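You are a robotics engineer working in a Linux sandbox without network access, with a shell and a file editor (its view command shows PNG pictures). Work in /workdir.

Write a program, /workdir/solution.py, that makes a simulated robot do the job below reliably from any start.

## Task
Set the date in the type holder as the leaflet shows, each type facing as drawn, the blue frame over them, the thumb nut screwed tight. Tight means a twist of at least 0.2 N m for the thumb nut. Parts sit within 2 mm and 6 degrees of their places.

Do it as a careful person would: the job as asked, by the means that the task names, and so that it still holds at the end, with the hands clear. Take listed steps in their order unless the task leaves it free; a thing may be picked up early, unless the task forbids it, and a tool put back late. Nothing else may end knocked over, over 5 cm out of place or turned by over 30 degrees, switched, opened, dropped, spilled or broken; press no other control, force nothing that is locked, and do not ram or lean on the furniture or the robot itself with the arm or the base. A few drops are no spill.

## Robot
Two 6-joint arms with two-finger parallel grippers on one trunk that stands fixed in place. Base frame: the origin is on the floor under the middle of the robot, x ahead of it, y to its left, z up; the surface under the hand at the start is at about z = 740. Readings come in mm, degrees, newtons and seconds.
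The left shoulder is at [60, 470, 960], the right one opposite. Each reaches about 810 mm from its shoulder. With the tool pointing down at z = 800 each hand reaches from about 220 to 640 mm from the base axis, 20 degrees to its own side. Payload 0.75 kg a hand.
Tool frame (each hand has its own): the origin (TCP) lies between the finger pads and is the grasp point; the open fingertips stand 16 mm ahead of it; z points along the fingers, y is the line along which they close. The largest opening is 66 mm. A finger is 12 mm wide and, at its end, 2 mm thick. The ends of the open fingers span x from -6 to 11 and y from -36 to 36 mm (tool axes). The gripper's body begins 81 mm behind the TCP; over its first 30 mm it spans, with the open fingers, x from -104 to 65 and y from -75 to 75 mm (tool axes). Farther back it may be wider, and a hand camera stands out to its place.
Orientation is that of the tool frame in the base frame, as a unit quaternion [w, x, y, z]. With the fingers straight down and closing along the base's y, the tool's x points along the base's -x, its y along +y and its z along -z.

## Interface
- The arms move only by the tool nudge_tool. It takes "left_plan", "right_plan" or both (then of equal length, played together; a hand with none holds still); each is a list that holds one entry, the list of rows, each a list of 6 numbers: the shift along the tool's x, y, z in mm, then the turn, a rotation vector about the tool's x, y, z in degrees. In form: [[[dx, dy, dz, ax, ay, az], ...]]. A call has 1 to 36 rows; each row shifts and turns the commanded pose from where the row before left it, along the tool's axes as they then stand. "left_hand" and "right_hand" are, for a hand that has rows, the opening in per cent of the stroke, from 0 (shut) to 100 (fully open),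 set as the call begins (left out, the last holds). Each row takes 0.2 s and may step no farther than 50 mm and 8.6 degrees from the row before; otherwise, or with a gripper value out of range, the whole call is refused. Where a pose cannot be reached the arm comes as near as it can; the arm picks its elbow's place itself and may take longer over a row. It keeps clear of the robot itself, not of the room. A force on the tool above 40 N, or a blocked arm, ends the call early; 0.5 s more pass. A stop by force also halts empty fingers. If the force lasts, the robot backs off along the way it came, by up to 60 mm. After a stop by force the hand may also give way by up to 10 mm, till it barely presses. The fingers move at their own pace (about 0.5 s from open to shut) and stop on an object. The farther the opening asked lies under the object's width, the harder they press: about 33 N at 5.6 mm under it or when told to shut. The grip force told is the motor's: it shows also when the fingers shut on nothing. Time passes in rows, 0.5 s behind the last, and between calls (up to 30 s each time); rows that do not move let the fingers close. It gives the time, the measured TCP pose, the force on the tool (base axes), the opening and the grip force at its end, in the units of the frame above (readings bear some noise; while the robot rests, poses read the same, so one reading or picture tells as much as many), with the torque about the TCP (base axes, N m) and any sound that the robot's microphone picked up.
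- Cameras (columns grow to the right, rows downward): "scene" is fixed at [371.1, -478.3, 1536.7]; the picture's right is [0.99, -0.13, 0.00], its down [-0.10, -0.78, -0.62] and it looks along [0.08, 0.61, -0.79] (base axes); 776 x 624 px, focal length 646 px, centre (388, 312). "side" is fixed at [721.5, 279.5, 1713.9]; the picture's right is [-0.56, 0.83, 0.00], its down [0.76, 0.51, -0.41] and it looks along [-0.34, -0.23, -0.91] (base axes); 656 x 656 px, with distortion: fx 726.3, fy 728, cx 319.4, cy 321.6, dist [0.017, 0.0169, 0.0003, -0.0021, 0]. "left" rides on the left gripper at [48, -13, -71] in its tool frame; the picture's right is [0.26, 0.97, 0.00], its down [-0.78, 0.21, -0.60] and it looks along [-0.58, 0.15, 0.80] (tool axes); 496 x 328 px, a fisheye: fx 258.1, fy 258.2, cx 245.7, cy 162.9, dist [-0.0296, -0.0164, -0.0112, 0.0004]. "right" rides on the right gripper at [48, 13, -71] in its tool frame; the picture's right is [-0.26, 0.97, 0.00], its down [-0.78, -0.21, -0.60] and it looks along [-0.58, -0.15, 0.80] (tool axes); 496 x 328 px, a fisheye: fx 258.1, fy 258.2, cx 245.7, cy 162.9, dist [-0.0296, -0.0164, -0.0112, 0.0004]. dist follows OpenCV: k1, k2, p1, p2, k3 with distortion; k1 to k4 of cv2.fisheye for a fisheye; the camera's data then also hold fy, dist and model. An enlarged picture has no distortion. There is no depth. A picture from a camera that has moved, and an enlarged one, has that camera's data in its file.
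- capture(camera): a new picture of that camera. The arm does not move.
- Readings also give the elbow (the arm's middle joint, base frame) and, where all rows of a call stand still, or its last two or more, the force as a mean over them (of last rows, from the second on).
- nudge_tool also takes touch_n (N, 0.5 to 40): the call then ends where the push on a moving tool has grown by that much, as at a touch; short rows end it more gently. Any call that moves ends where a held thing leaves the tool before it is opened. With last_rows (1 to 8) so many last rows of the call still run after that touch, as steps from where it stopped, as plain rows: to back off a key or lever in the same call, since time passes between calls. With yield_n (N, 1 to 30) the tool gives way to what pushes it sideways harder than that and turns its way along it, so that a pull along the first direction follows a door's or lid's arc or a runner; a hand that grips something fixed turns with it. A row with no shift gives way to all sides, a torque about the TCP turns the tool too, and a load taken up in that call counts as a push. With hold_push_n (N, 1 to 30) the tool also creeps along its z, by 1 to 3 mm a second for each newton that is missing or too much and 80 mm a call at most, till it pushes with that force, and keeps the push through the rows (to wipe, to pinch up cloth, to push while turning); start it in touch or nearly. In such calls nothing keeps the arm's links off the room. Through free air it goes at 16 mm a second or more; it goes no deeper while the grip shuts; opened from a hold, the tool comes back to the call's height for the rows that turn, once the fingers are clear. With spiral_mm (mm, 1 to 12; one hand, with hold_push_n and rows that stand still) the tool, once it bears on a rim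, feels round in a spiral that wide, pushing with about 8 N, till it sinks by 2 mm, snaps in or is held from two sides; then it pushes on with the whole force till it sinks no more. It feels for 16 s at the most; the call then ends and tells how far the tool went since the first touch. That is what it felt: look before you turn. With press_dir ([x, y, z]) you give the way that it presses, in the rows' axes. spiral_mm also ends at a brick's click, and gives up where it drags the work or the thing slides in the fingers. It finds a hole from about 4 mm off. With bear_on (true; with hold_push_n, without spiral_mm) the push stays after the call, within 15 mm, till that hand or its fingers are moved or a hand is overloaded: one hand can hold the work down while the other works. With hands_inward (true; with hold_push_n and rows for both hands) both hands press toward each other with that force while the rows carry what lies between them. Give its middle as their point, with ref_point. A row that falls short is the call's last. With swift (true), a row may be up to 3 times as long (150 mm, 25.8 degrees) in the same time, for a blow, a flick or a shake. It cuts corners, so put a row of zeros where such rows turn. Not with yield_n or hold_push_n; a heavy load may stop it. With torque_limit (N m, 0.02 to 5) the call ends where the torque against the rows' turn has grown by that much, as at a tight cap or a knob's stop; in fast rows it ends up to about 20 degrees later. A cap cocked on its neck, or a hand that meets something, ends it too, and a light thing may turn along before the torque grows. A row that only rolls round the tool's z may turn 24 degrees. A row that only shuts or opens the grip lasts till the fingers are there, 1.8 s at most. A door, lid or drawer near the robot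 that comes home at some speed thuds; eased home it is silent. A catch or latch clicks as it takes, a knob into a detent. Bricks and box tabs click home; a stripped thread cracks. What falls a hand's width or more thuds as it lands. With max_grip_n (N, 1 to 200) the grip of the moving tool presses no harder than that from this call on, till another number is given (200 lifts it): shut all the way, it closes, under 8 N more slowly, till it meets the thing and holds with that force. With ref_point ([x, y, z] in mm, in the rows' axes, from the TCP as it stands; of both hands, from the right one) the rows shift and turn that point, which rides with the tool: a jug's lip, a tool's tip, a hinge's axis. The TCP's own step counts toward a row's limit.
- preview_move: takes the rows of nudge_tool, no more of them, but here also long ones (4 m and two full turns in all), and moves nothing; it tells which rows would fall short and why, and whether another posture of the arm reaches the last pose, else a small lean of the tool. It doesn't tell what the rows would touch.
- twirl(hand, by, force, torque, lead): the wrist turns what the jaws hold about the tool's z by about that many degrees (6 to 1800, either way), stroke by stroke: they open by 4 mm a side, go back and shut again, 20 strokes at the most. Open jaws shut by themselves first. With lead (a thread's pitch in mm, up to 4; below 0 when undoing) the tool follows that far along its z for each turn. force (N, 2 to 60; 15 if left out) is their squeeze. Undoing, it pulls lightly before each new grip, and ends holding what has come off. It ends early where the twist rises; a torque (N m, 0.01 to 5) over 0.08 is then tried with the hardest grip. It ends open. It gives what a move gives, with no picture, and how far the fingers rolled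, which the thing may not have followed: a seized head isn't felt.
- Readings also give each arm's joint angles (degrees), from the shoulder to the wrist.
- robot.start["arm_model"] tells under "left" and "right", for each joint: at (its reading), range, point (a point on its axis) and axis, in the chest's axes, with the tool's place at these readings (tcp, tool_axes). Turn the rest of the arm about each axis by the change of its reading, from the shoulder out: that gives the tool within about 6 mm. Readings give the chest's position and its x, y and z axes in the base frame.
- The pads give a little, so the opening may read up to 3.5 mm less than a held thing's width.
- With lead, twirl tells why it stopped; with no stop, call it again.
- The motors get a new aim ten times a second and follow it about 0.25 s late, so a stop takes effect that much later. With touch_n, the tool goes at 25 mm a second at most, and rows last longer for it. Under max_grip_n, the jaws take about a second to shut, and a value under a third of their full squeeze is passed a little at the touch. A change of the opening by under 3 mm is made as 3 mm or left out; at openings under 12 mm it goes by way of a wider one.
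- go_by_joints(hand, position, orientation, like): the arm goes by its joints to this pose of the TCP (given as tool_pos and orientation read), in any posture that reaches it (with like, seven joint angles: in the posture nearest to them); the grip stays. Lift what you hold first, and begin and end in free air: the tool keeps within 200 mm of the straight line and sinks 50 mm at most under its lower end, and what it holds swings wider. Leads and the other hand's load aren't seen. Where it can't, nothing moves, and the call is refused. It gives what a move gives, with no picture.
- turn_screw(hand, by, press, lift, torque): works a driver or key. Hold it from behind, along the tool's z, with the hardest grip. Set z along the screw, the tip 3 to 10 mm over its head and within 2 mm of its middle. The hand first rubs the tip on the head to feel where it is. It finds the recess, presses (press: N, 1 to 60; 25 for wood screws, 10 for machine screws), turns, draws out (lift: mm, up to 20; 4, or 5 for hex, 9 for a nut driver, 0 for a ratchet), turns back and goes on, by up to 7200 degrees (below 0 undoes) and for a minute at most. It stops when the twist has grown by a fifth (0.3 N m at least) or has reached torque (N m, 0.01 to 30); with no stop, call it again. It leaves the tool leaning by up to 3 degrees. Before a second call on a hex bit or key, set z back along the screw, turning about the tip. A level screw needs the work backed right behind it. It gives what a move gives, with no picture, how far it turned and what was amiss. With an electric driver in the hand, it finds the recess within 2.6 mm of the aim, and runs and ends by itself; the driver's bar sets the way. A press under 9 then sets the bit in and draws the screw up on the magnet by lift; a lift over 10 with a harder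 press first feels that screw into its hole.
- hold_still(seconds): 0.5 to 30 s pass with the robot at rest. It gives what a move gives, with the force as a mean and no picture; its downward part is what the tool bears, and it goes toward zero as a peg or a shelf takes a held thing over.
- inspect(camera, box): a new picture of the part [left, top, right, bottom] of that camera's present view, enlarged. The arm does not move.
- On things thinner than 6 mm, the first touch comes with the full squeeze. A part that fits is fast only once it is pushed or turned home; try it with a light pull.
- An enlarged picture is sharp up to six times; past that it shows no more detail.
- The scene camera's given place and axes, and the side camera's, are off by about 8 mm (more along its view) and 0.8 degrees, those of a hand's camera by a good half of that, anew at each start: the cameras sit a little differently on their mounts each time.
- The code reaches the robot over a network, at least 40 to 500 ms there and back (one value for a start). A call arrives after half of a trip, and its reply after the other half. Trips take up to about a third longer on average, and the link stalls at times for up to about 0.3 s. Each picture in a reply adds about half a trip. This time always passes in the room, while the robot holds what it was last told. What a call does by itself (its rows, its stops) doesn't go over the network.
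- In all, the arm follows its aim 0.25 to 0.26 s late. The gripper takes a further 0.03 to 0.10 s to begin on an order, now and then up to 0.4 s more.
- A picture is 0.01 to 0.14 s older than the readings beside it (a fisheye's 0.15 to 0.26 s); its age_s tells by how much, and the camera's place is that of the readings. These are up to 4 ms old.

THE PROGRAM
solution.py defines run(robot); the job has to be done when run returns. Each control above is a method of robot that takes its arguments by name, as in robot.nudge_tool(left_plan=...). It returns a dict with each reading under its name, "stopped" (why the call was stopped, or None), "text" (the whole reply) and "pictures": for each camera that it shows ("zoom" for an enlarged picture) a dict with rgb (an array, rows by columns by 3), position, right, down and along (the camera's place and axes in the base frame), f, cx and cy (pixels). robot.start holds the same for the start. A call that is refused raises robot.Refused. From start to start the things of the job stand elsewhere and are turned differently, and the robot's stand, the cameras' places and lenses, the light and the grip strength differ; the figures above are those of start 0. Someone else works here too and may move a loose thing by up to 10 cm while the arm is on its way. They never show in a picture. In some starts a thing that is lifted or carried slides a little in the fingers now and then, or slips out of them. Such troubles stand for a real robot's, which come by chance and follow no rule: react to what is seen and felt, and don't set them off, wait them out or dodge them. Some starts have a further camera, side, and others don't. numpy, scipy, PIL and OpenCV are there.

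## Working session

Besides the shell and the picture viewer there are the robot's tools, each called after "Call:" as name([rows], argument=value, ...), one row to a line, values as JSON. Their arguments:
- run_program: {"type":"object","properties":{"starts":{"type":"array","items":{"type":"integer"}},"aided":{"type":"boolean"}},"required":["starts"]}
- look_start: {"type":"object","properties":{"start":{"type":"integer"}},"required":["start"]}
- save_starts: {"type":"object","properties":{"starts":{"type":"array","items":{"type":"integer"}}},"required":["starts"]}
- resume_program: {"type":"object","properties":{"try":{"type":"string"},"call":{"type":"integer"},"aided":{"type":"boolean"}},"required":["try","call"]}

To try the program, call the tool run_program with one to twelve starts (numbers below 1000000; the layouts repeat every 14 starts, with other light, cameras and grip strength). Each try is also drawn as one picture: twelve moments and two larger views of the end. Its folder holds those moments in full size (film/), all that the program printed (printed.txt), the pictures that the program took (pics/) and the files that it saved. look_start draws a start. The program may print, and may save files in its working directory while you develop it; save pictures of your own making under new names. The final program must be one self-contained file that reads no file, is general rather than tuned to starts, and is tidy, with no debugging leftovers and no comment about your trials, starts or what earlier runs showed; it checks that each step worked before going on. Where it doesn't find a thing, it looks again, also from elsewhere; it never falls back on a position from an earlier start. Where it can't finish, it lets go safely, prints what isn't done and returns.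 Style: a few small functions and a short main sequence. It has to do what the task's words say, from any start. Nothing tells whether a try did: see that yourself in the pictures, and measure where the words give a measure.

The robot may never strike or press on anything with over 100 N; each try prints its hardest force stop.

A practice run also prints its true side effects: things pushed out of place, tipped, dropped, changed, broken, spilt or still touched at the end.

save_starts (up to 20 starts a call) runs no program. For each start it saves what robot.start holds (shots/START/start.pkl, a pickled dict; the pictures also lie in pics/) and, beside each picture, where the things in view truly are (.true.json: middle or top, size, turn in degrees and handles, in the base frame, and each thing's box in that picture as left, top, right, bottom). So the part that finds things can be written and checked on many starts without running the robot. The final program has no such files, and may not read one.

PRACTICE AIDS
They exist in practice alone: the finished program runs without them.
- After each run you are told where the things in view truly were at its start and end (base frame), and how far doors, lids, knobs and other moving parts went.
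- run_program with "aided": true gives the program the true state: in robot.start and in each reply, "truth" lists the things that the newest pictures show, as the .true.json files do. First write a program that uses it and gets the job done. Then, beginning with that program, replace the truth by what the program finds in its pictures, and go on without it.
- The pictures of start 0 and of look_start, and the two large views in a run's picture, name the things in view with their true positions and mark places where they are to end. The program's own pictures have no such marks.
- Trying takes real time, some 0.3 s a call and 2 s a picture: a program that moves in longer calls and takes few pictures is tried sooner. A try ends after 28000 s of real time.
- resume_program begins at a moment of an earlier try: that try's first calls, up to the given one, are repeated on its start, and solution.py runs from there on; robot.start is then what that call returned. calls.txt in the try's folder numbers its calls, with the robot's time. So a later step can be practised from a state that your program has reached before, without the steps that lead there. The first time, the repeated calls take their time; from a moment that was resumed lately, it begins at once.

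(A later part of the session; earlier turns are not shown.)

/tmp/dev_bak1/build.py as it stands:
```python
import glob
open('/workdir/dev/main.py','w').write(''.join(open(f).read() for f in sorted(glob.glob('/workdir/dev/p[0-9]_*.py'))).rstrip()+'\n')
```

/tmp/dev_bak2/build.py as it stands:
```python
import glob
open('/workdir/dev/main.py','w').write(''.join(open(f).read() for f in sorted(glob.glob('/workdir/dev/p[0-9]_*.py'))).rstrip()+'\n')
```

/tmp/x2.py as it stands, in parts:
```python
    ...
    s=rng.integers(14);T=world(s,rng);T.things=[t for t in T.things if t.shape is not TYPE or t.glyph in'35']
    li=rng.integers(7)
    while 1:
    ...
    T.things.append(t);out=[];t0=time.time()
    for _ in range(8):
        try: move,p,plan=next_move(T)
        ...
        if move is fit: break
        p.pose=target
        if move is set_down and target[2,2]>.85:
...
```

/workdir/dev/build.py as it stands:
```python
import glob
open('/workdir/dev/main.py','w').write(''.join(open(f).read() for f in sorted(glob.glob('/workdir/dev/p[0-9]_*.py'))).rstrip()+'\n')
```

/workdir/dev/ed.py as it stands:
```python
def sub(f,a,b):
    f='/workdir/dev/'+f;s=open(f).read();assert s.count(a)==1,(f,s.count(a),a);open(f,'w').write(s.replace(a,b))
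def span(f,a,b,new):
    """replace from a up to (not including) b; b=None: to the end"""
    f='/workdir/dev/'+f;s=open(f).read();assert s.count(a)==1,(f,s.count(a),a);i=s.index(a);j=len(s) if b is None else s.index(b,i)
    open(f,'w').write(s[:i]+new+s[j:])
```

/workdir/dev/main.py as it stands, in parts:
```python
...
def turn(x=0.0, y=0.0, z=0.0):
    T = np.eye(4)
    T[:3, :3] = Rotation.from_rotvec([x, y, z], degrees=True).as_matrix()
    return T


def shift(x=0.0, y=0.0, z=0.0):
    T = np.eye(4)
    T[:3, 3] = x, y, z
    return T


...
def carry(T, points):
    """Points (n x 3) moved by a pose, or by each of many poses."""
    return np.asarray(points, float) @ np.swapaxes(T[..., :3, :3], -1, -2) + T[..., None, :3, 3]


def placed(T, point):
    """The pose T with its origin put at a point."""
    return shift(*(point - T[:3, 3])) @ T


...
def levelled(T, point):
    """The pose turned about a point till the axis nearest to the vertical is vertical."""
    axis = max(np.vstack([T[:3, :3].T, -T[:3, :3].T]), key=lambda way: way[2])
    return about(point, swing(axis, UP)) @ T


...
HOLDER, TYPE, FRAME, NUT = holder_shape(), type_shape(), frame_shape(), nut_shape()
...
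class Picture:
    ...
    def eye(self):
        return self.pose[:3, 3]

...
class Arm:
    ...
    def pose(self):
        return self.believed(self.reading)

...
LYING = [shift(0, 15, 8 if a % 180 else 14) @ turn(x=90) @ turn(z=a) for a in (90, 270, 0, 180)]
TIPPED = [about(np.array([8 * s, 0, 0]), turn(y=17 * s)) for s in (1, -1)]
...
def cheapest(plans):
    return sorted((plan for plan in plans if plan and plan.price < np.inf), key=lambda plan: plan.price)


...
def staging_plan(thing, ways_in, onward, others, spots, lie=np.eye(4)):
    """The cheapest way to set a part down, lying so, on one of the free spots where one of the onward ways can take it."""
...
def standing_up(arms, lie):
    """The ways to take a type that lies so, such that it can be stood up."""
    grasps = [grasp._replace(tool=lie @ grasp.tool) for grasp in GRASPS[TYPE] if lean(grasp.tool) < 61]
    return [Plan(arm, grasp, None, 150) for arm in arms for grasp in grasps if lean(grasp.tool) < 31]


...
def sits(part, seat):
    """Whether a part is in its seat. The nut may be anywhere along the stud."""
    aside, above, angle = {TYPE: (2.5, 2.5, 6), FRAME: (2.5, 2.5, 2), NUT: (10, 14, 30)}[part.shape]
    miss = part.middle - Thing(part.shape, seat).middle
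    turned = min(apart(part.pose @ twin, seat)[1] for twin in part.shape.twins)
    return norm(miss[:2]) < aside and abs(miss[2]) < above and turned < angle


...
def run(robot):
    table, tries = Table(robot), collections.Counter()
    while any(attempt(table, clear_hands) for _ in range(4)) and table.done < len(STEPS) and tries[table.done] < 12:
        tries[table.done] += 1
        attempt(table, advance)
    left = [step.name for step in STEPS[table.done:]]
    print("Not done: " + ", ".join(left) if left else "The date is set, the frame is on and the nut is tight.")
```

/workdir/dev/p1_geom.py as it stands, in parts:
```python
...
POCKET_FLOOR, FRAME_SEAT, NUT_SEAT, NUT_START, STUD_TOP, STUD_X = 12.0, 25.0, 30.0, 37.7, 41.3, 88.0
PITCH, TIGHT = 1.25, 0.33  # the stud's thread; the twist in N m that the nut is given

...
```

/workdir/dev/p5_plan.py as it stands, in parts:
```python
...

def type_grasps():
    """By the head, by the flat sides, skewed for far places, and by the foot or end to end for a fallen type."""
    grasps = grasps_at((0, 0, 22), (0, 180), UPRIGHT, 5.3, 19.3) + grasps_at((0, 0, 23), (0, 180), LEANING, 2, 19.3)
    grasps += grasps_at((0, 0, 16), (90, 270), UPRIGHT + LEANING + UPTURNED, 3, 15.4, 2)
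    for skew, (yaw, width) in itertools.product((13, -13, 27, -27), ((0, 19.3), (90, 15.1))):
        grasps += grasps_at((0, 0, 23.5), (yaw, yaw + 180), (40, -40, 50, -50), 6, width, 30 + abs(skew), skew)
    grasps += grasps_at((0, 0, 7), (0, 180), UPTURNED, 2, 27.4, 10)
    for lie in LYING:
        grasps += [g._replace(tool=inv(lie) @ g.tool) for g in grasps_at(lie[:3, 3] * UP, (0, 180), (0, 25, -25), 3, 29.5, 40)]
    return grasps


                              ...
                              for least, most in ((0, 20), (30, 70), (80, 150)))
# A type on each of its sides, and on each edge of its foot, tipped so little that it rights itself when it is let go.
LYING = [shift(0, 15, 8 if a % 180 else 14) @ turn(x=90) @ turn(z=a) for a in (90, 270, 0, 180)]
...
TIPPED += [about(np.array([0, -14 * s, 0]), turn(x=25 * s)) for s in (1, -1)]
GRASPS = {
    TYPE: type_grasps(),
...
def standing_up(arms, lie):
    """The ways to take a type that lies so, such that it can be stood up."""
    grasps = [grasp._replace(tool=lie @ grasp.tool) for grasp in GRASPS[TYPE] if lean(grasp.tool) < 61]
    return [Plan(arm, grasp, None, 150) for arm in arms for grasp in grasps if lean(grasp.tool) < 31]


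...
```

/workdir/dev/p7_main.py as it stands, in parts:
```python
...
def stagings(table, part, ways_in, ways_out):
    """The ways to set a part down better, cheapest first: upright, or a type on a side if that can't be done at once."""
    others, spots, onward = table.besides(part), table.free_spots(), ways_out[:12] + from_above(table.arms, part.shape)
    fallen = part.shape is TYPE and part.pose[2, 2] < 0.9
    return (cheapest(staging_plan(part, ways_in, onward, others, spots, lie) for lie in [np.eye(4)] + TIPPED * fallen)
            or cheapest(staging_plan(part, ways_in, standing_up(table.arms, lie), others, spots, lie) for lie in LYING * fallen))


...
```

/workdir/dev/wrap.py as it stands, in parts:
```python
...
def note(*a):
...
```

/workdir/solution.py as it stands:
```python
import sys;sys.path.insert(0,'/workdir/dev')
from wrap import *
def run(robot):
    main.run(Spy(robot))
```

```bash
cd /workdir/dev; cat > /tmp/e1.py <<'E'
from ed import *
sub('p7_main.py','''    fallen = part.shape is TYPE and part.pose[2, 2] < 0.9
    return (cheapest(staging_plan(part, ways_in, onward, others, spots, lie) for lie in [np.eye(4)] + TIPPED * fallen)
            or cheapest(staging_plan(part, ways_in, standing_up(table.arms, lie), others, spots, lie) for lie in LYING * fallen))
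''','''    tipped, lying = (TIPPED, LYING) if part.shape is TYPE and part.pose[2, 2] < 0.9 else ([], [])
    return (cheapest(staging_plan(part, ways_in, onward, others, spots, lie) for lie in [np.eye(4), *tipped])
            or cheapest(staging_plan(part, ways_in, standing_up(table.arms, lie), others, spots, lie) for lie in lying))
''')
E
./py /tmp/e1.py && python3 build.py
(./py /tmp/x2.py 1 20 > /tmp/o1 2>&1 & ./py /tmp/x2.py 2 20 > /tmp/o2 2>&1; wait); cat /tmp/o1 /tmp/o2
```

```text
6 3 306 -68 10s set_downR39/50/40/t0 fitL5/0/0/t0
/tmp/x2.py:15: RuntimeWarning: invalid value encountered in arccos
  out.append(f"{move.__name__}{plan.arm.side[0].upper()}{plan.price:.0f}/{lean(p.pose@plan.grasp.tool):.0f}/{lean(target@plan.grasp.tool):.0f}/t{np.degrees(np.arccos(target[2,2])):.0f}")
7 1 524 79 13s set_downR71/40/33/t17 fitR5/0/0/tnan
5 0 539 128 6s set_downL276/10/10/t90 set_downL52/20/53/t17 fitL11/0/0/t0
12 1 356 -199 9s set_downR256/0/0/t90 set_downR45/40/50/t0 fitR5/0/0/t0
11 5 343 188 3s dragL61/30/30/tnan set_downL54/24/55/t25 fitL5/0/0/tnan
12 5 475 -84 1s set_downR53/24/55/t25 fitR5/0/0/t0
7 4 415 61 65s dragR4/0/0/tnan dragR4/0/0/tnan dragR4/0/0/tnan dragR4/0/0/tnan dragR4/0/0/tnan dragR4/0/0/tnan dragR4/0/0/tnan dragR4/0/0/tnan
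9 5 518 68 1s set_downR94/34/45/t25 fitR11/0/0/t0
13 4 397 -143 14s set_downR417/40/50/t90 set_downR66/20/53/t17 fitR24/10/10/t0
11 0 518 -98 4s dragL64/40/40/t0 set_downR49/20/53/t17 fitL5/0/0/t0
9 2 600 -166 1s set_downR48/20/45/t25 fitR5/0/0/t0
3 4 529 74 16s set_downR266/50/40/t90 set_downL44/40/25/t25 fitL5/0/0/t0
2 5 489 49 9s set_downL238/16/30/t90 set_downR40/50/40/tnan fitL5/0/0/t0
0 6 584 208 15s set_downL301/16/30/t90 set_downL44/20/45/t25 fitL5/0/0/t0
9 5 267 -293 1s set_downR63/24/55/t25 fitR15/0/0/t0
5 2 375 262 9s set_downL36/50/40/t0 fitL5/0/0/t0
8 0 488 135 8s dragL4/0/0/t0 set_downL259/0/0/t90 set_downR51/40/50/t0 fitL5/0/0/t0
10 0 404 53 6s set_downR69/30/43/t17 fitL13/0/0/tnan
3 3 332 -254 7s set_downR52/40/50/t0 fitL9/0/0/t0
1 0 327 -180 2s set_downR47/40/50/t0 fitL5/0/0/t0
11 1 488 -54 10s dragL64/40/40/t0 set_downL56/30/43/t17 fitL5/0/0/t0
13 6 296 -209 1s set_downR82/24/55/t25 fitR30/10/10/t0
/tmp/x2.py:15: RuntimeWarning: invalid value encountered in arccos
  out.append(f"{move.__name__}{plan.arm.side[0].upper()}{plan.price:.0f}/{lean(p.pose@plan.grasp.tool):.0f}/{lean(target@plan.grasp.tool):.0f}/t{np.degrees(np.arccos(target[2,2])):.0f}")
7 4 375 16 13s set_downL292/50/40/t90 set_downL51/30/43/t17 fitR5/0/0/tnan
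3 0 267 233 1s set_downL74/30/43/t17 fitL5/0/0/t0
3 3 274 -143 11s set_downR319/40/40/t90 set_downR40/40/50/t0 fitL5/0/0/t0
3 5 262 -246 1s set_downR59/24/55/t25 fitL5/0/0/t0
10 3 487 282 15s set_downL44/20/45/t25 fitL5/0/0/tnan
3 5 398 332 1s set_downL67/34/45/t25 fitL5/0/0/t0
0 6 348 -24 11s set_downR278/4/10/t90 set_downR44/40/25/t25 fitL5/0/0/t0
7 0 342 -243 1s set_downR47/20/53/t17 fitR5/0/0/tnan
5 3 490 -5 8s set_downR45/20/45/t25 fitL5/0/0/t0
3 5 341 -297 7s set_downR227/4/10/t90 set_downR44/40/50/tnan fitL5/0/0/t0
9 0 356 331 6s set_downL61/30/43/t17 fitR5/0/0/t0
1 4 343 69 76s dragL4/0/0/t0 dragL4/0/0/t0 dragL4/0/0/t0 dragL4/0/0/t0 dragL4/0/0/t0 dragL4/0/0/t0 dragL4/0/0/t0 dragL4/0/0/t0
5 1 470 -239 1s set_downR51/20/53/t17 fitL5/0/0/t0
13 1 279 179 3s set_downL64/40/50/t0 fitR21/10/10/t0
6 4 297 -49 12s set_downL249/50/40/t90 set_downR36/50/40/t0 fitL5/0/0/t0
9 4 389 -76 20s set_downR290/50/40/t90 set_downR48/20/53/t17 fitR5/0/0/t0
11 4 524 -258 7s dragL54/30/30/t0 set_downR290/50/40/t90 set_downR51/40/50/t0 fitL5/0/0/t0
3 6 533 -93 10s set_downR293/16/30/t90 set_downR44/40/50/t0 fitL5/0/0/t0
```

```bash
cd /workdir/dev; cat > /tmp/e1.py <<'E'
from ed import *
span('p5_plan.py','# A type on each of its sides','GRASPS = {','''# A type on each of its sides, also with its foot a little raised; one tipped so little that it rights itself when let go.
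LYING = [resting(turn(x=x) @ turn(z=z)) for x in (90, 110) for z in (90, 270, 0, 180)]
TIPPED = [resting(turn(*way)) for way in ((0, 17), (0, -17), (25, 0), (-25, 0))]
''')
sub('p5_plan.py','    for lie in LYING:\n','    for lie in LYING[:4]:\n')
sub('p5_plan.py','def type_grasps','''def resting(attitude):
    """A type that is turned so, with its middle over the origin and its lowest corner level with it."""
    x, y, _ = carry(attitude, [TYPE.middle])[0]
    return placed(attitude, -np.array([x, y, carry(attitude, TYPE.corners)[:, 2].min()]))


def type_grasps''')
sub('p5_plan.py','''    """The ways to take a type that lies so, such that it can be stood up."""
''','''    """The ways to take a type that was let go lying so, such that it can be stood up."""
    lie = resting(levelled(lie, lie[:3, 3]))
''')
E
./py /tmp/e1.py && python3 build.py
sed -i 's/np.arccos(target\[2,2\])/np.arccos(min(1,target[2,2]))/; s/        p.pose=target$/        p.pose=target\n        if move is set_down and -.5<target[2,2]<-.2: p.pose=shift(*target[:2,3],TABLE)@resting(levelled(target,target[:3,3]))/; s/li=rng.integers(7)/li=rng.integers(7) if len(sys.argv)<4 else int(sys.argv[3])/' /tmp/x2.py
(./py /tmp/x2.py 3 12 4 > /tmp/o1 2>&1 & ./py /tmp/x2.py 4 20 > /tmp/o2 2>&1; wait); cat /tmp/o1 /tmp/o2
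```

```text
Still running in the background as job /tmp/bash_jobs.1000/3766edf19054 (pid 5928).
```

```bash
cat /tmp/o1 /tmp/o2; top -bn1 | head -12
```

```text
11 4 460 166 141s dragL65/30/30/t0 dragR4/0/0/t0 dragR4/0/0/t0 dragR4/0/0/t0 dragR4/0/0/t0 dragR4/0/0/t0 dragR4/0/0/t0 dragR4/0/0/t0
1 4 270 145 140s dragL4/0/0/t0 dragL4/0/0/t0 dragL4/0/0/t0 dragL4/0/0/t0 dragL4/0/0/t0 dragL4/0/0/t0 dragL4/0/0/t0 dragL4/0/0/t0
3 4 406 181 163s dragL23/10/10/t0 dragL9/0/0/t0 dragL7/0/0/t0 dragL4/0/0/t0 dragL4/0/0/t0 dragL4/0/0/t0 dragL4/0/0/t0 dragL4/0/0/t0
1 4 327 -224 141s dragL4/0/0/t0 dragL4/0/0/t0 dragL4/0/0/t0 dragL4/0/0/t0 dragL4/0/0/t0 dragL4/0/0/t0 dragL4/0/0/t0 dragL4/0/0/t0
10 6 486 -257 1s set_downR59/24/55/t25 fitL13/0/0/t0
6 3 422 -198 11s set_downR48/10/55/t25 fitL9/0/0/t0
2 5 378 331 1s set_downL55/24/55/t25 fitL5/0/0/t0
8 3 284 140 87s dragL4/0/0/t0 dragL4/0/0/t0 dragL4/0/0/t0 dragL4/0/0/t0 dragL4/0/0/t0 dragL4/0/0/t0 dragL4/0/0/t0 dragL4/0/0/t0
13 4 424 -271 213s dragR6/0/0/t0 dragR4/0/0/t0 dragR4/0/0/t0 dragR4/0/0/t0 dragR4/0/0/t0 dragR4/0/0/t0 dragR4/0/0/t0 dragR4/0/0/t0
10 3 357 -146 1s set_downR46/20/45/t25 fitL5/0/0/t0
7 6 462 18 68s dragR4/0/0/t0 dragR4/0/0/t0 dragR4/0/0/t0 dragR4/0/0/t0 dragR4/0/0/t0 dragR4/0/0/t0 dragR4/0/0/t0 dragR4/0/0/t0
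9 3 587 -188 76s dragL4/0/0/t0 dragL4/0/0/t0 dragL4/0/0/t0 dragL4/0/0/t0 dragL4/0/0/t0 dragL4/0/0/t0 dragL4/0/0/t0 dragL4/0/0/t0
10 5 527 90 1s set_downR81/44/35/t25 fitL5/0/0/t0
3 2 490 349 11s set_downL36/50/40/t0 fitL5/0/0/t0
10 6 348 278 91s dragL4/0/0/t0 dragL4/0/0/t0 dragL4/0/0/t0 dragL4/0/0/t0 dragL4/0/0/t0 dragL4/0/0/t0 dragL4/0/0/t0 dragL4/0/0/t0
top - 19:12:51 up  5:36,  0 users,  load average: 2.02, 1.91, 1.32
Tasks: 85 total, 3 running, 82 sleep, 0 d-sleep, 0 stopped, 0 zombie
%Cpu(s):100.0 us,  0.0 sy,  0.0 ni,  0.0 id,  0.0 wa,  0.0 hi,  0.0 si,  0.0 st 
MiB Mem :   3984.7 total,   3572.2 free,    437.0 used,    199.1 buff/cache     
MiB Swap:      0.0 total,      0.0 free,      0.0 used.   3547.7 avail Mem 

  PID USER      PR  NI    VIRT    RES    SHR S  %CPU  %MEM     TIME+ COMMAND
 5936 agent     20   0  484704  98396  46872 R 103.9   2.4   9:39.48 python3.13
 5935 agent     20   0  484292  97684  46608 R  98.9   2.4   9:37.37 python3.13
 5958 agent     20   0    8484   5564   3304 R   4.9   0.1   0:00.01 top
    1 root      10 -10   66300  13780   9988 S   0.0   0.3   1:03.45 process_a+
    2 root      20   0       0      0      0 S   0.0   0.0   0:00.00 kthreadd
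```

```bash
kill -- -$(cat /tmp/bash_jobs.1000/3766edf19054/pid); cd /workdir/dev; cat > /tmp/e1.py <<'E'
from ed import *
sub('p5_plan.py','''    return placed(attitude, -np.array([x, y, carry(attitude, TYPE.corners)[:, 2].min()]))''','''    return shift(-x, -y, -carry(attitude, TYPE.corners)[:, 2].min()) @ attitude''')
E
./py /tmp/e1.py && python3 build.py; sed -i 's/for _ in range(8)/for _ in range(4)/' /tmp/x2.py
(timeout 400 ./py /tmp/x2.py 3 12 4 > /tmp/o1 2>&1 & timeout 400 ./py /tmp/x2.py 4 20 > /tmp/o2 2>&1; wait); cat /tmp/o1 /tmp/o2
```

```text
11 4 460 166 22s dragL65/30/30/t0 set_downL252/30/40/t110 set_downL51/30/35/t25 fitR5/0/0/t0
1 4 270 145 22s set_downL289/30/40/t110 set_downL46/30/35/t25 fitL5/0/0/t0
3 4 406 181 22s set_downL281/30/40/t110 set_downL47/20/53/t17 fitL5/0/0/t0
1 4 327 -224 15s set_downR280/40/30/t110 set_downR50/40/50/t0 fitL5/0/0/t0
2 4 326 -200 15s set_downR280/40/30/t110 set_downR58/40/33/t17 fitL5/0/0/t0
10 4 428 -262 20s set_downR252/40/30/t110 set_downR41/40/50/t0 fitL5/0/0/t0
13 4 423 -285 15s set_downR252/30/40/t110 set_downR52/40/50/t0 fitR21/10/10/t0
7 4 454 -127 16s set_downR273/30/40/t110 set_downR44/20/45/t25 fitR5/0/0/t0
2 4 343 -247 23s set_downR274/30/40/t110 set_downR51/30/35/t25 fitL5/0/0/t0
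8 4 579 27 0s NOWAY
3 4 557 45 16s set_downL281/40/30/t110 set_downR45/40/50/t0 fitL5/0/0/t0
0 4 423 -331 11s set_downR247/50/40/t90 set_downR44/40/50/t0 fitL5/0/0/t0
10 6 486 -257 1s set_downR59/24/55/t25 fitL13/0/0/t0
6 3 422 -198 12s set_downR48/10/55/t25 fitL9/0/0/t0
2 5 378 331 1s set_downL55/24/55/t25 fitL5/0/0/t0
8 3 284 140 12s set_downL315/0/0/t90 set_downL40/40/50/t0 fitL5/0/0/t0
13 4 424 -271 24s set_downR252/30/40/t110 set_downR55/40/50/t0 fitR21/10/10/t0
10 3 357 -146 1s set_downR46/20/45/t25 fitL5/0/0/t0
7 6 462 18 2s set_downL287/16/10/t110 set_downR48/30/35/t25 fitR5/0/0/t0
9 3 587 -188 14s set_downR300/20/0/t110 set_downR46/20/45/t25 fitR5/0/0/t0
10 5 527 90 1s set_downR81/44/35/t25 fitL5/0/0/t0
3 2 490 349 10s set_downL36/50/40/t0 fitL5/0/0/t0
10 6 348 278 14s set_downL276/6/0/t110 set_downL44/20/45/t25 fitL5/0/0/t0
1 4 583 -276 15s set_downR264/30/40/t110 set_downR53/40/50/t0 fitL5/0/0/t0
2 2 522 346 21s set_downL219/0/0/t90 set_downL36/50/40/t0 fitL5/0/0/t0
0 2 315 221 15s set_downL44/20/45/t25 fitL5/0/0/t0
3 1 293 -183 2s set_downR47/40/50/t0 fitL5/0/0/t0
12 5 371 180 17s set_downL224/4/10/t90 set_downL44/30/35/t25 fitL5/0/0/t0
3 4 451 181 27s set_downL247/40/50/t90 set_downL44/30/35/t25 fitL5/0/0/t0
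13 3 406 335 6s set_downL61/40/50/t0 fitR23/10/10/t0
12 5 370 168 1s set_downL54/24/55/t25 fitL5/0/0/t0
5 2 409 -48 12s set_downL46/20/45/t25 fitL7/0/0/t0
```

```bash
cd /workdir/dev; cat > /tmp/e1.py <<'E'
from ed import *
sub('p6_work.py','TYPE: (2.5, 2.5, 6)','TYPE: (3, 4.5, 6)')
E
./py /tmp/e1.py && python3 build.py
cp ../solution.py wrapper_solution.py
cat > final.py <<'E'
"""writes the self-contained solution: main.py without the notes"""
import re,subprocess
subprocess.run(['python3','/workdir/dev/build.py'])
s=''.join(l for l in open('/workdir/dev/main.py') if not re.match(r'\s*note\(',l))
assert 'note(' not in s
compile(s,'s','exec');open('/workdir/solution.py','w').write(s)
E
python3 final.py; python3 -m pyflakes ../solution.py 2>&1 | head; wc ../solution.py
```

```text
python3.13: No module named pyflakes
 1578 10482 78746 ../solution.py
```

Call:
run_program(starts=[58])

```text
start 58: the program ran to its end; ended at 1019 s after 525 calls; force stops 0; side effects: none; picture: runs/032_start58/film.png
truly, at the start (base frame, mm): type holder middle [425.0, 73.0, 761.0], turned 32.0 degrees; figure one type middle [602.0, 17.0, 755.0], turned -12.0 degrees; letter kay type middle [410.0, -174.0, 755.0], turned -169.0 degrees; figure two type middle [674.0, -309.0, 755.0], turned 83.0 degrees; figure seven type middle [515.0, -122.0, 755.0], turned 102.0 degrees; figure two type middle [318.0, -144.0, 755.0], turned -2.0 degrees; blue clamp frame middle [605.0, 285.0, 758.0], turned -91.0 degrees; thumb nut middle [467.0, 247.0, 746.0], turned -150.0 degrees; figure five type middle [476.0, -176.0, 763.0], turned -90.0 degrees; type board middle [505.0, -245.0, 744.0], turned -90.0 degrees; figure three type middle [534.0, -245.0, 763.0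], turned -90.0 degrees; frame rest middle [605.0, 285.0, 748.0], turned -91.0 degrees
truly, at the end (base frame, mm): type holder middle [420.0, 78.0, 761.0], turned 37.0 degrees; figure one type middle [445.0, 97.0, 767.0], turned 38.0 degrees; letter kay type middle [411.0, 72.0, 767.0], turned 37.0 degrees; figure two type middle [431.0, 86.0, 767.0], turned 37.0 degrees; figure seven type middle [467.0, 113.0, 767.0], turned 37.0 degrees; figure two type middle [482.0, 125.0, 767.0], turned 37.0 degrees; blue clamp frame middle [447.0, 98.0, 768.0], turned -143.0 degrees; thumb nut middle [516.0, 151.0, 776.0], turned -41.0 degrees
Setback: the left arm was stopped: stopped in row 1 (left hand): the held thing left the tool; the commanded pose is now the measured one.
The date is set, the frame is on and the nut is tight.
```

```bash
cd /workdir; cp dev/wrapper_solution.py solution.py; ls runs/032_start58 runs/032_start58/film; tail -25 runs/032_start58/calls.txt | cut -c1-200
```

```text
runs/032_start58:
calls.txt
film
film.png
pics
printed.txt
solution.py

runs/032_start58/film:
00_0s.png
01_41s.png
02_93s.png
03_134s.png
04_201s.png
05_282s.png
06_418s.png
07_479s.png
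08_585s.png
09_697s.png
10_824s.png
11_1019s.png
501 960.8 s nudge_tool
502 962.7 s nudge_tool
503 970.9 s nudge_tool
504 973.2 s nudge_tool
505 974.1 s go_by_joints
506 981.9 s nudge_tool
507 983.4 s nudge_tool
508 983.5 s inspect
509 985.1 s nudge_tool
510 986.9 s nudge_tool
511 991.7 s nudge_tool
512 994.1 s nudge_tool
513 995.0 s go_by_joints
514 998.0 s nudge_tool
515 998.1 s inspect
516 999.1 s nudge_tool
517 1000.0 s nudge_tool
518 1000.8 s nudge_tool
519 1002.8 s nudge_tool
520 1004.2 s nudge_tool
521 1006.5 s nudge_tool
522 1007.3 s go_by_joints
523 1009.4 s nudge_tool
524 1017.3 s nudge_tool
525 1019.1 s nudge_tool
```

View /workdir/runs/032_start58/film.png

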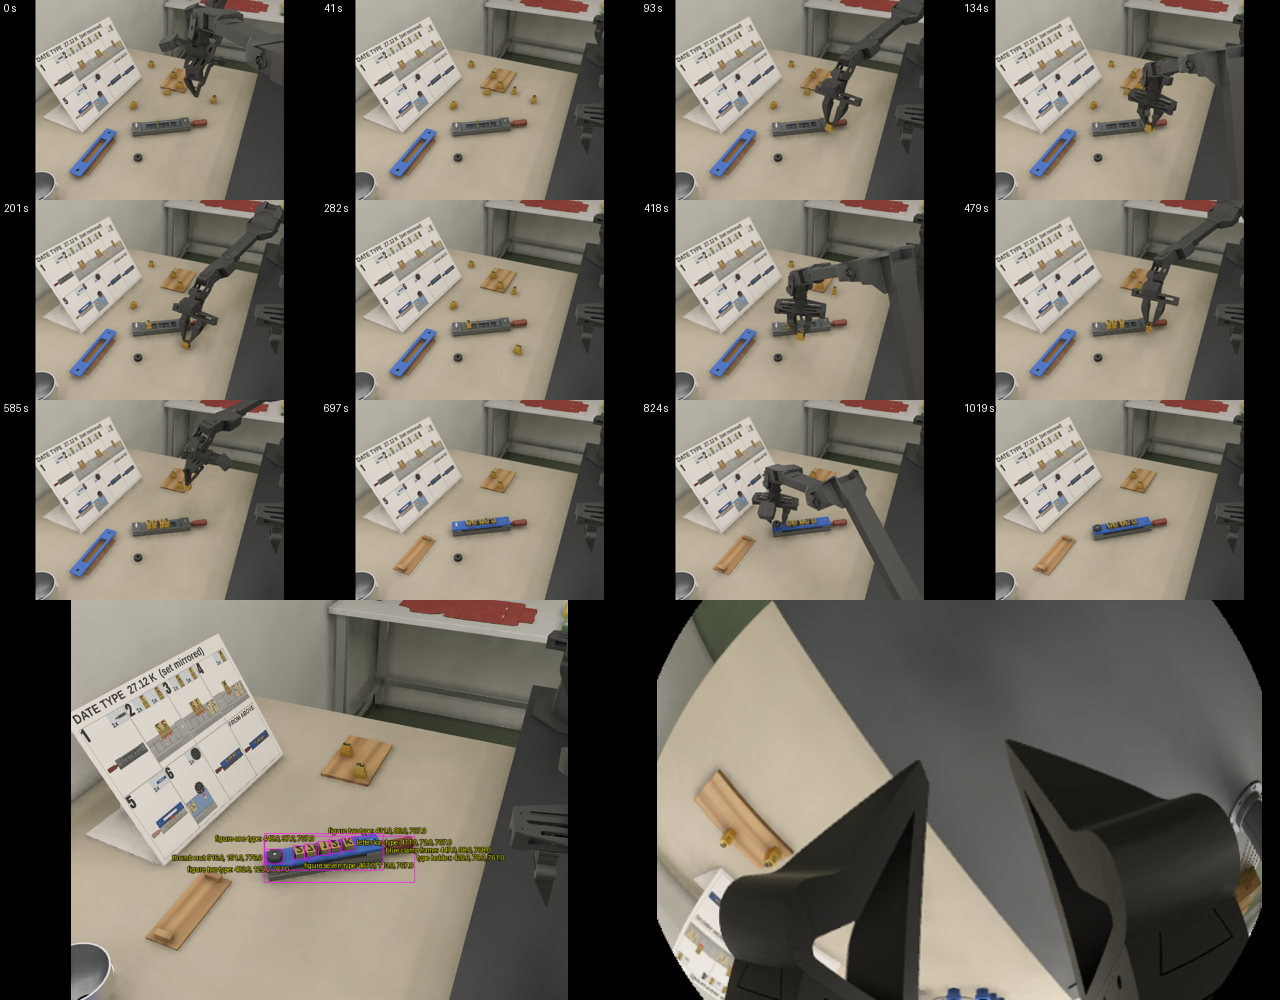

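```bash
cd /workdir; cat > solution.py <<'E'
import numpy as np
def run(robot):
    s=robot.start
    side=min(('left','right'),key=lambda k:s[k+'_tool_pos'][2])
    def go(rows,**o):
        r=robot.nudge_tool(**{side+'_plan':[rows]},**o)
        print(o,'roll',r[side+'_joint angles'][-1],'pos',r[side+'_tool_pos'],'tq',r[side+'_ft_torque'],'gap',r[side+'_finger_gap'],r['stopped'] and r['stopped'][:70]);return r
    Z=[[0.0]*6]
    go(Z*3)
    go([[0,0,0,0,0,-1]]*4)
    go(Z*5,**{side+'_hand':0})
    for k in range(24):
        go([[0,0,0,0,0,-0.5]]*2+Z*2)
    go([[0,0,0,0,0,-2]]*10+Z*2)
    for k in range(22):
        go([[0,0,0,0,0,1.0]]*2+Z*2)
E
```

```text
(no output)
```

Call:
resume_program(try="032_start58", call=521)

```text
start 58: the program ran to its end; ended at 1081 s after 50 calls; force stops 0; side effects: date nut is still touched; picture: runs/033_start58/film.png
truly, at the start (base frame, mm): type holder middle [425.0, 73.0, 761.0], turned 32.0 degrees; figure one type middle [602.0, 17.0, 755.0], turned -12.0 degrees; letter kay type middle [410.0, -174.0, 755.0], turned -169.0 degrees; figure two type middle [674.0, -309.0, 755.0], turned 83.0 degrees; figure seven type middle [515.0, -122.0, 755.0], turned 102.0 degrees; figure two type middle [318.0, -144.0, 755.0], turned -2.0 degrees; blue clamp frame middle [605.0, 285.0, 758.0], turned -91.0 degrees; thumb nut middle [467.0, 247.0, 746.0], turned -150.0 degrees; figure five type middle [476.0, -176.0, 763.0], turned -90.0 degrees; type board middle [505.0, -245.0, 744.0], turned -90.0 degrees; figure three type middle [534.0, -245.0, 763.0], turned -90.0 degrees; frame rest middle [605.0, 285.0, 748.0], turned -91.0 degrees
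truly, at the end (base frame, mm): type holder middle [421.0, 78.0, 761.0], turned 37.0 degrees; figure one type middle [445.0, 97.0, 767.0], turned 38.0 degrees; letter kay type middle [411.0, 72.0, 767.0], turned 37.0 degrees; figure two type middle [431.0, 86.0, 767.0], turned 37.0 degrees; figure seven type middle [467.0, 113.0, 767.0], turned 37.0 degrees; figure two type middle [482.0, 125.0, 767.0], turned 37.0 degrees; blue clamp frame middle [447.0, 98.0, 768.0], turned -143.0 degrees; thumb nut middle [517.0, 151.0, 776.0], turned -53.0 degrees; frame rest middle [605.0, 285.0, 748.0], turned -91.0 degrees; date type leaflet middle [783.0, 5.0, 873.0], turned -94.0 degrees; figure five type middle [476.0, -176.0, 763.0], turned -90.0 degrees; steel hopper middle [625.0, 500.0, 786.0], turned -90.0 degrees; blue dosing cup middle [515.0, 520.0, 758.0], turned -90.0 degrees; figure three type middle [534.0, -245.0, 763.0], turned -90.0 degrees; type board middle [505.0, -245.0, 744.0], turned -90.0 degrees; blue dosing cup middle [440.0, 565.0, 758.0], turned -90.0 degrees
16.6, 156.9, 791.9] tq [0.02, 0.1, -0.18] gap 25.0 None
{} roll 165.1 pos [516.5, 156.9, 791.9] tq [0.06, 0.07, -0.23] gap 25.0 None
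{} roll 166.2 pos [516.5, 156.9, 791.9] tq [0.08, 0.08, -0.17] gap 25.0 None
{} roll 167.2 pos [516.5, 156.8, 791.9] tq [-0.06, -0.04, -0.18] gap 25.0 None
{} roll 168.4 pos [516.5, 156.7, 792.0] tq [-0.1, -0.06, -0.17] gap 25.0 None
{} roll 169.3 pos [516.4, 156.8, 791.9] tq [0.04, 0.09, -0.15] gap 25.0 None
{} roll 170.4 pos [516.4, 156.7, 791.9] tq [0.1, 0.02, -0.11] gap 25.0 None
{} roll 171.0 pos [516.3, 156.7, 791.8] tq [0.07, 0.08, -0.12] gap 25.0 None
{} roll 172.2 pos [516.3, 156.7, 791.8] tq [0.11, 0.12, -0.15] gap 25.0 None
{} roll 173.2 pos [516.3, 156.7, 791.8] tq [0.15, 0.12, -0.17] gap 25.0 None
{} roll 175.3 pos [516.3, 156.7, 791.7] tq [0.46, -0.1, -0.16] gap 25.0 None
{} roll 173.9 pos [516.4, 156.7, 791.8] tq [0.24, -0.13, 0.09] gap 25.0 None
{} roll 171.7 pos [516.5, 156.7, 791.8] tq [0.13, -0.05, 0.06] gap 25.0 None
{} roll 169.8 pos [516.6, 156.8, 791.8] tq [0.23, -0.04, 0.09] gap 25.0 None
{} roll 167.7 pos [516.6, 156.9, 791.8] tq [0.18, -0.15, 0.13] gap 25.0 None
{} roll 165.8 pos [516.7, 157.0, 791.8] tq [0.26, -0.3, 0.14] gap 25.0 None
{} roll 163.7 pos [516.8, 157.1, 791.7] tq [0.2, -0.1, 0.16] gap 25.0 None
{} roll 162.0 pos [516.8, 157.1, 791.7] tq [0.16, -0.1, 0.17] gap 25.0 None
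{} roll 160.1 pos [516.9, 157.4, 791.8] tq [0.15, 0.22, 0.22] gap 25.0 None
{} roll 158.1 pos [517.0, 157.4, 791.7] tq [0.2, 0.11, 0.24] gap 25.0 None
{} roll 156.0 pos [517.1, 157.4, 791.8] tq [0.21, -0.32, 0.27] gap 25.0 None
{} roll 154.1 pos [517.2, 157.5, 791.7] tq [0.15, 0.15, 0.32] gap 25.0 None
{} roll 152.5 pos [517.3, 157.5, 791.7] tq [0.17, 0.12, 0.37] gap 25.0 None
{} roll 150.4 pos [517.4, 157.5, 791.6] tq [0.12, 0.13, 0.35] gap 25.0 None
{} roll 148.4 pos [517.4, 157.4, 791.4] tq [0.15, 0.1, 0.41] gap 25.0 None
{} roll 146.5 pos [517.5, 157.4, 791.4] tq [0.12, 0.26, 0.44] gap 25.0 None
{} roll 144.4 pos [517.6, 157.3, 791.4] tq [0.12, -0.16, 0.51] gap 25.0 None
{} roll 142.4 pos [517.6, 157.4, 791.4] tq [0.2, 0.18, 0.55] gap 25.2 None
{} roll 140.9 pos [517.7, 157.3, 791.5] tq [0.04, 0.04, 0.68] gap 25.2 None
{} roll 138.8 pos [517.9, 157.2, 791.5] tq [-0.03, 0.08, 0.68] gap 25.2 None
{} roll 137.0 pos [517.9, 157.2, 791.5] tq [-0.02, 0.2, 0.7] gap 25.2 None
{} roll 135.0 pos [518.0, 157.1, 791.4] tq [0.0, 0.13, 0.7] gap 25.2 None
{} roll 133.1 pos [518.1, 156.9, 791.4] tq [0.02, 0.14, 0.74] gap 25.5 None
```

```bash
cd /workdir; cp dev/wrapper_solution.py solution.py; head -18 runs/033_start58/printed.txt | cut -c1-150
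```

```text
{} roll 145.1 pos [517.6, 156.8, 791.3] tq [0.02, 0.04, -0.01] gap 40.8 None
{} roll 149.2 pos [517.4, 157.7, 791.9] tq [0.01, 0.0, -0.11] gap 40.8 None
{'left_hand': 0} roll 149.5 pos [517.2, 157.6, 791.9] tq [-0.02, 0.11, -0.05] gap 25.2 None
{} roll 150.1 pos [517.2, 157.5, 791.9] tq [-0.05, -0.08, -0.18] gap 25.2 None
{} roll 150.8 pos [517.2, 157.4, 791.9] tq [-0.01, 0.2, -0.24] gap 25.0 None
{} roll 151.7 pos [517.2, 157.3, 791.9] tq [0.03, 0.1, -0.3] gap 25.0 None
{} roll 152.7 pos [517.2, 157.2, 791.9] tq [0.06, -0.04, -0.34] gap 25.0 None
{} roll 153.8 pos [516.9, 157.1, 791.9] tq [-0.1, 0.08, -0.36] gap 25.0 None
{} roll 154.8 pos [516.9, 157.1, 791.9] tq [-0.04, 0.07, -0.34] gap 25.0 None
{} roll 155.9 pos [516.9, 157.1, 791.9] tq [-0.05, -0.02, -0.3] gap 25.0 None
{} roll 156.7 pos [516.9, 157.0, 791.9] tq [-0.1, -0.02, -0.27] gap 25.0 None
{} roll 158.0 pos [516.8, 157.0, 791.9] tq [-0.08, -0.04, -0.24] gap 25.0 None
{} roll 159.0 pos [516.8, 157.0, 791.9] tq [0.02, 0.13, -0.27] gap 25.0 None
{} roll 159.9 pos [516.7, 157.0, 791.9] tq [0.02, 0.08, -0.25] gap 25.0 None
{} roll 160.9 pos [516.7, 157.0, 791.9] tq [0.05, 0.09, -0.24] gap 25.0 None
{} roll 161.9 pos [516.7, 157.0, 791.9] tq [0.07, 0.07, -0.16] gap 25.0 None
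{} roll 163.0 pos [516.6, 156.9, 791.9] tq [-0.06, -0.02, -0.2] gap 25.0 None
{} roll 164.1 pos [516.6, 156.9, 791.9] tq [0.02, 0.1, -0.18] gap 25.0 None
```

```bash
cd /workdir/dev; sed -i 's/PITCH, TIGHT = 1.25, 0.33/PITCH, TIGHT = 1.25, 0.38/' p1_geom.py; python3 build.py; cat ../solution.py
```

```text
import sys;sys.path.insert(0,'/workdir/dev')
from wrap import *
def run(robot):
    main.run(Spy(robot))
```

Call:
run_program(starts=[63,65,61,68])

```text
start 63: the program ran to its end; ended at 964 s after 523 calls; force stops 0; side effects: none; picture: runs/034_start63/film.png
truly, at the start (base frame, mm): type holder middle [437.0, -65.0, 761.0], turned 173.0 degrees; figure one type middle [616.0, -64.0, 755.0], turned -126.0 degrees; letter kay type middle [720.0, -342.0, 755.0], turned -102.0 degrees; figure two type middle [418.0, -210.0, 755.0], turned 50.0 degrees; figure seven type middle [542.0, 9.0, 755.0], turned -83.0 degrees; figure two type middle [336.0, -244.0, 755.0], turned 110.0 degrees; blue clamp frame middle [567.0, 224.0, 758.0], turned -115.0 degrees; thumb nut middle [335.0, 135.0, 746.0], turned -64.0 degrees; figure five type middle [526.0, -226.0, 763.0], turned -90.0 degrees; type board middle [555.0, -295.0, 744.0], turned -90.0 degrees; figure three type middle [584.0, -295.0, 763.0], turned -90.0 degrees; frame rest middle [567.0, 224.0, 748.0], turned -115.0 degrees
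truly, at the end (base frame, mm): type holder middle [437.0, -51.0, 761.0], turned 163.0 degrees; figure one type middle [407.0, -42.0, 767.0], turned 163.0 degrees; letter kay type middle [449.0, -55.0, 767.0], turned 163.0 degrees; figure two type middle [364.0, -29.0, 767.0], turned 163.0 degrees; figure seven type middle [381.0, -34.0, 767.0], turned 162.0 degrees; figure two type middle [425.0, -48.0, 767.0], turned 162.0 degrees; blue clamp frame middle [406.0, -42.0, 768.0], turned -18.0 degrees; thumb nut middle [322.0, -16.0, 776.0], turned -40.0 degrees
Setback: a part has been moved.
The date is set, the frame is on and the nut is tight.

start 65: the program ran to its end; ended at 1460 s after 754 calls; force stops 0; side effects: none; picture: runs/034_start65/film.png
truly, at the start (base frame, mm): type holder middle [364.0, 33.0, 761.0], turned -38.0 degrees; figure one type middle [378.0, -284.0, 755.0], turned -28.0 degrees; letter kay type middle [380.0, -160.0, 755.0], turned 104.0 degrees; figure two type middle [556.0, -165.0, 748.0], turned 50.0 degrees; figure seven type middle [690.0, -238.0, 755.0], turned 145.0 degrees; figure two type middle [575.0, -102.0, 755.0], turned 98.0 degrees; blue clamp frame middle [476.0, 261.0, 758.0], turned -62.0 degrees; thumb nut middle [566.0, 74.0, 746.0], turned 131.0 degrees; figure five type middle [488.0, -206.0, 763.0], turned -91.0 degrees; type board middle [516.0, -276.0, 744.0], turned -91.0 degrees; figure three type middle [545.0, -276.0, 763.0], turned -91.0 degrees; frame rest middle [476.0, 261.0, 748.0], turned -62.0 degrees
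truly, at the end (base frame, mm): type holder middle [342.0, 18.0, 761.0], turned -44.0 degrees; figure one type middle [365.0, -5.0, 767.0], turned -44.0 degrees; letter kay type middle [334.0, 26.0, 767.0], turned -44.0 degrees; figure two type middle [351.0, 8.0, 767.0], turned -44.0 degrees; figure seven type middle [384.0, -23.0, 767.0], turned -44.0 degrees; figure two type middle [397.0, -36.0, 767.0], turned -44.0 degrees; blue clamp frame middle [365.0, -6.0, 768.0], turned 136.0 degrees; thumb nut middle [429.0, -66.0, 776.0], turned -158.0 degrees; frame rest middle [476.0, 261.0, 748.0], turned -62.0 degrees
Setback: a part is not where it was.
Setback: the nut did not get tight.
The date is set, the frame is on and the nut is tight.

start 61: the program ran to its end; ended at 1535 s after 664 calls; force stops 0; side effects: none; picture: runs/034_start61/film.png
truly, at the start (base frame, mm): type holder middle [485.0, 164.0, 761.0], turned -90.0 degrees; figure one type middle [610.0, 65.0, 755.0], turned 34.0 degrees; letter kay type middle [458.0, -165.0, 755.0], turned -150.0 degrees; figure two type middle [345.0, -30.0, 755.0], turned -138.0 degrees; figure seven type middle [562.0, 134.0, 755.0], turned 158.0 degrees; figure two type middle [647.0, -184.0, 755.0], turned 3.0 degrees; blue clamp frame middle [582.0, 358.0, 758.0], turned -104.0 degrees; thumb nut middle [382.0, 151.0, 746.0], turned 63.0 degrees; figure five type middle [526.0, -76.0, 763.0], turned -90.0 degrees; type board middle [555.0, -145.0, 744.0], turned -90.0 degrees; figure three type middle [584.0, -145.0, 763.0], turned -90.0 degrees; frame rest middle [582.0, 358.0, 748.0], turned -104.0 degrees
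truly, at the end (base frame, mm): type holder middle [444.0, 182.0, 761.0], turned -105.0 degrees; figure one type middle [435.0, 152.0, 767.0], turned -105.0 degrees; letter kay type middle [447.0, 194.0, 767.0], turned -105.0 degrees; figure two type middle [423.0, 108.0, 767.0], turned -105.0 degrees; figure seven type middle [428.0, 125.0, 767.0], turned -105.0 degrees; figure two type middle [440.0, 169.0, 767.0], turned -105.0 degrees; blue clamp frame middle [435.0, 150.0, 768.0], turned 75.0 degrees; thumb nut middle [412.0, 66.0, 776.0], turned 18.0 degrees
Setback: the left arm was stopped: stopped in row 6 (left hand): the held thing left the tool; the commanded pose is now the measured one.
Setback: a part is not where it was.
Setback: the fingers did not close on the nut.
Setback: the nut is not on the stud.
The date is set, the frame is on and the nut is tight.

start 68: the program ran to its end; ended at 1146 s after 541 calls; force stops 0; side effects: none; picture: runs/034_start68/film.png
truly, at the start (base frame, mm): type holder middle [415.0, 31.0, 761.0], turned -158.0 degrees; figure one type middle [493.0, -136.0, 755.0], turned -7.0 degrees; letter kay type middle [396.0, -214.0, 755.0], turned -149.0 degrees; figure two type middle [664.0, -353.0, 755.0], turned 86.0 degrees; figure seven type middle [329.0, -255.0, 755.0], turned -103.0 degrees; figure two type middle [615.0, 28.0, 755.0], turned -117.0 degrees; blue clamp frame middle [611.0, 197.0, 758.0], turned -81.0 degrees; thumb nut middle [480.0, 219.0, 746.0], turned 110.0 degrees; figure five type middle [526.0, -226.0, 763.0], turned -90.0 degrees; type board middle [555.0, -295.0, 744.0], turned -90.0 degrees; figure three type middle [584.0, -295.0, 763.0], turned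 -90.0 degrees; frame rest middle [611.0, 197.0, 748.0], turned -81.0 degrees
truly, at the end (base frame, mm): type holder middle [410.0, 38.0, 761.0], turned -166.0 degrees; figure one type middle [380.0, 30.0, 767.0], turned -165.0 degrees; letter kay type middle [422.0, 41.0, 767.0], turned -167.0 degrees; figure two type middle [336.0, 19.0, 767.0], turned -166.0 degrees; figure seven type middle [354.0, 24.0, 767.0], turned -166.0 degrees; figure two type middle [398.0, 35.0, 767.0], turned -165.0 degrees; blue clamp frame middle [379.0, 29.0, 768.0], turned -166.0 degrees; thumb nut middle [294.0, 8.0, 776.0], turned -105.0 degrees
Setback: the part does not sit in its seat.
Setback: the fingers did not close on the part as planned.
Setback: a part is not where it was.
The date is set, the frame is on and the nut is tight.
```

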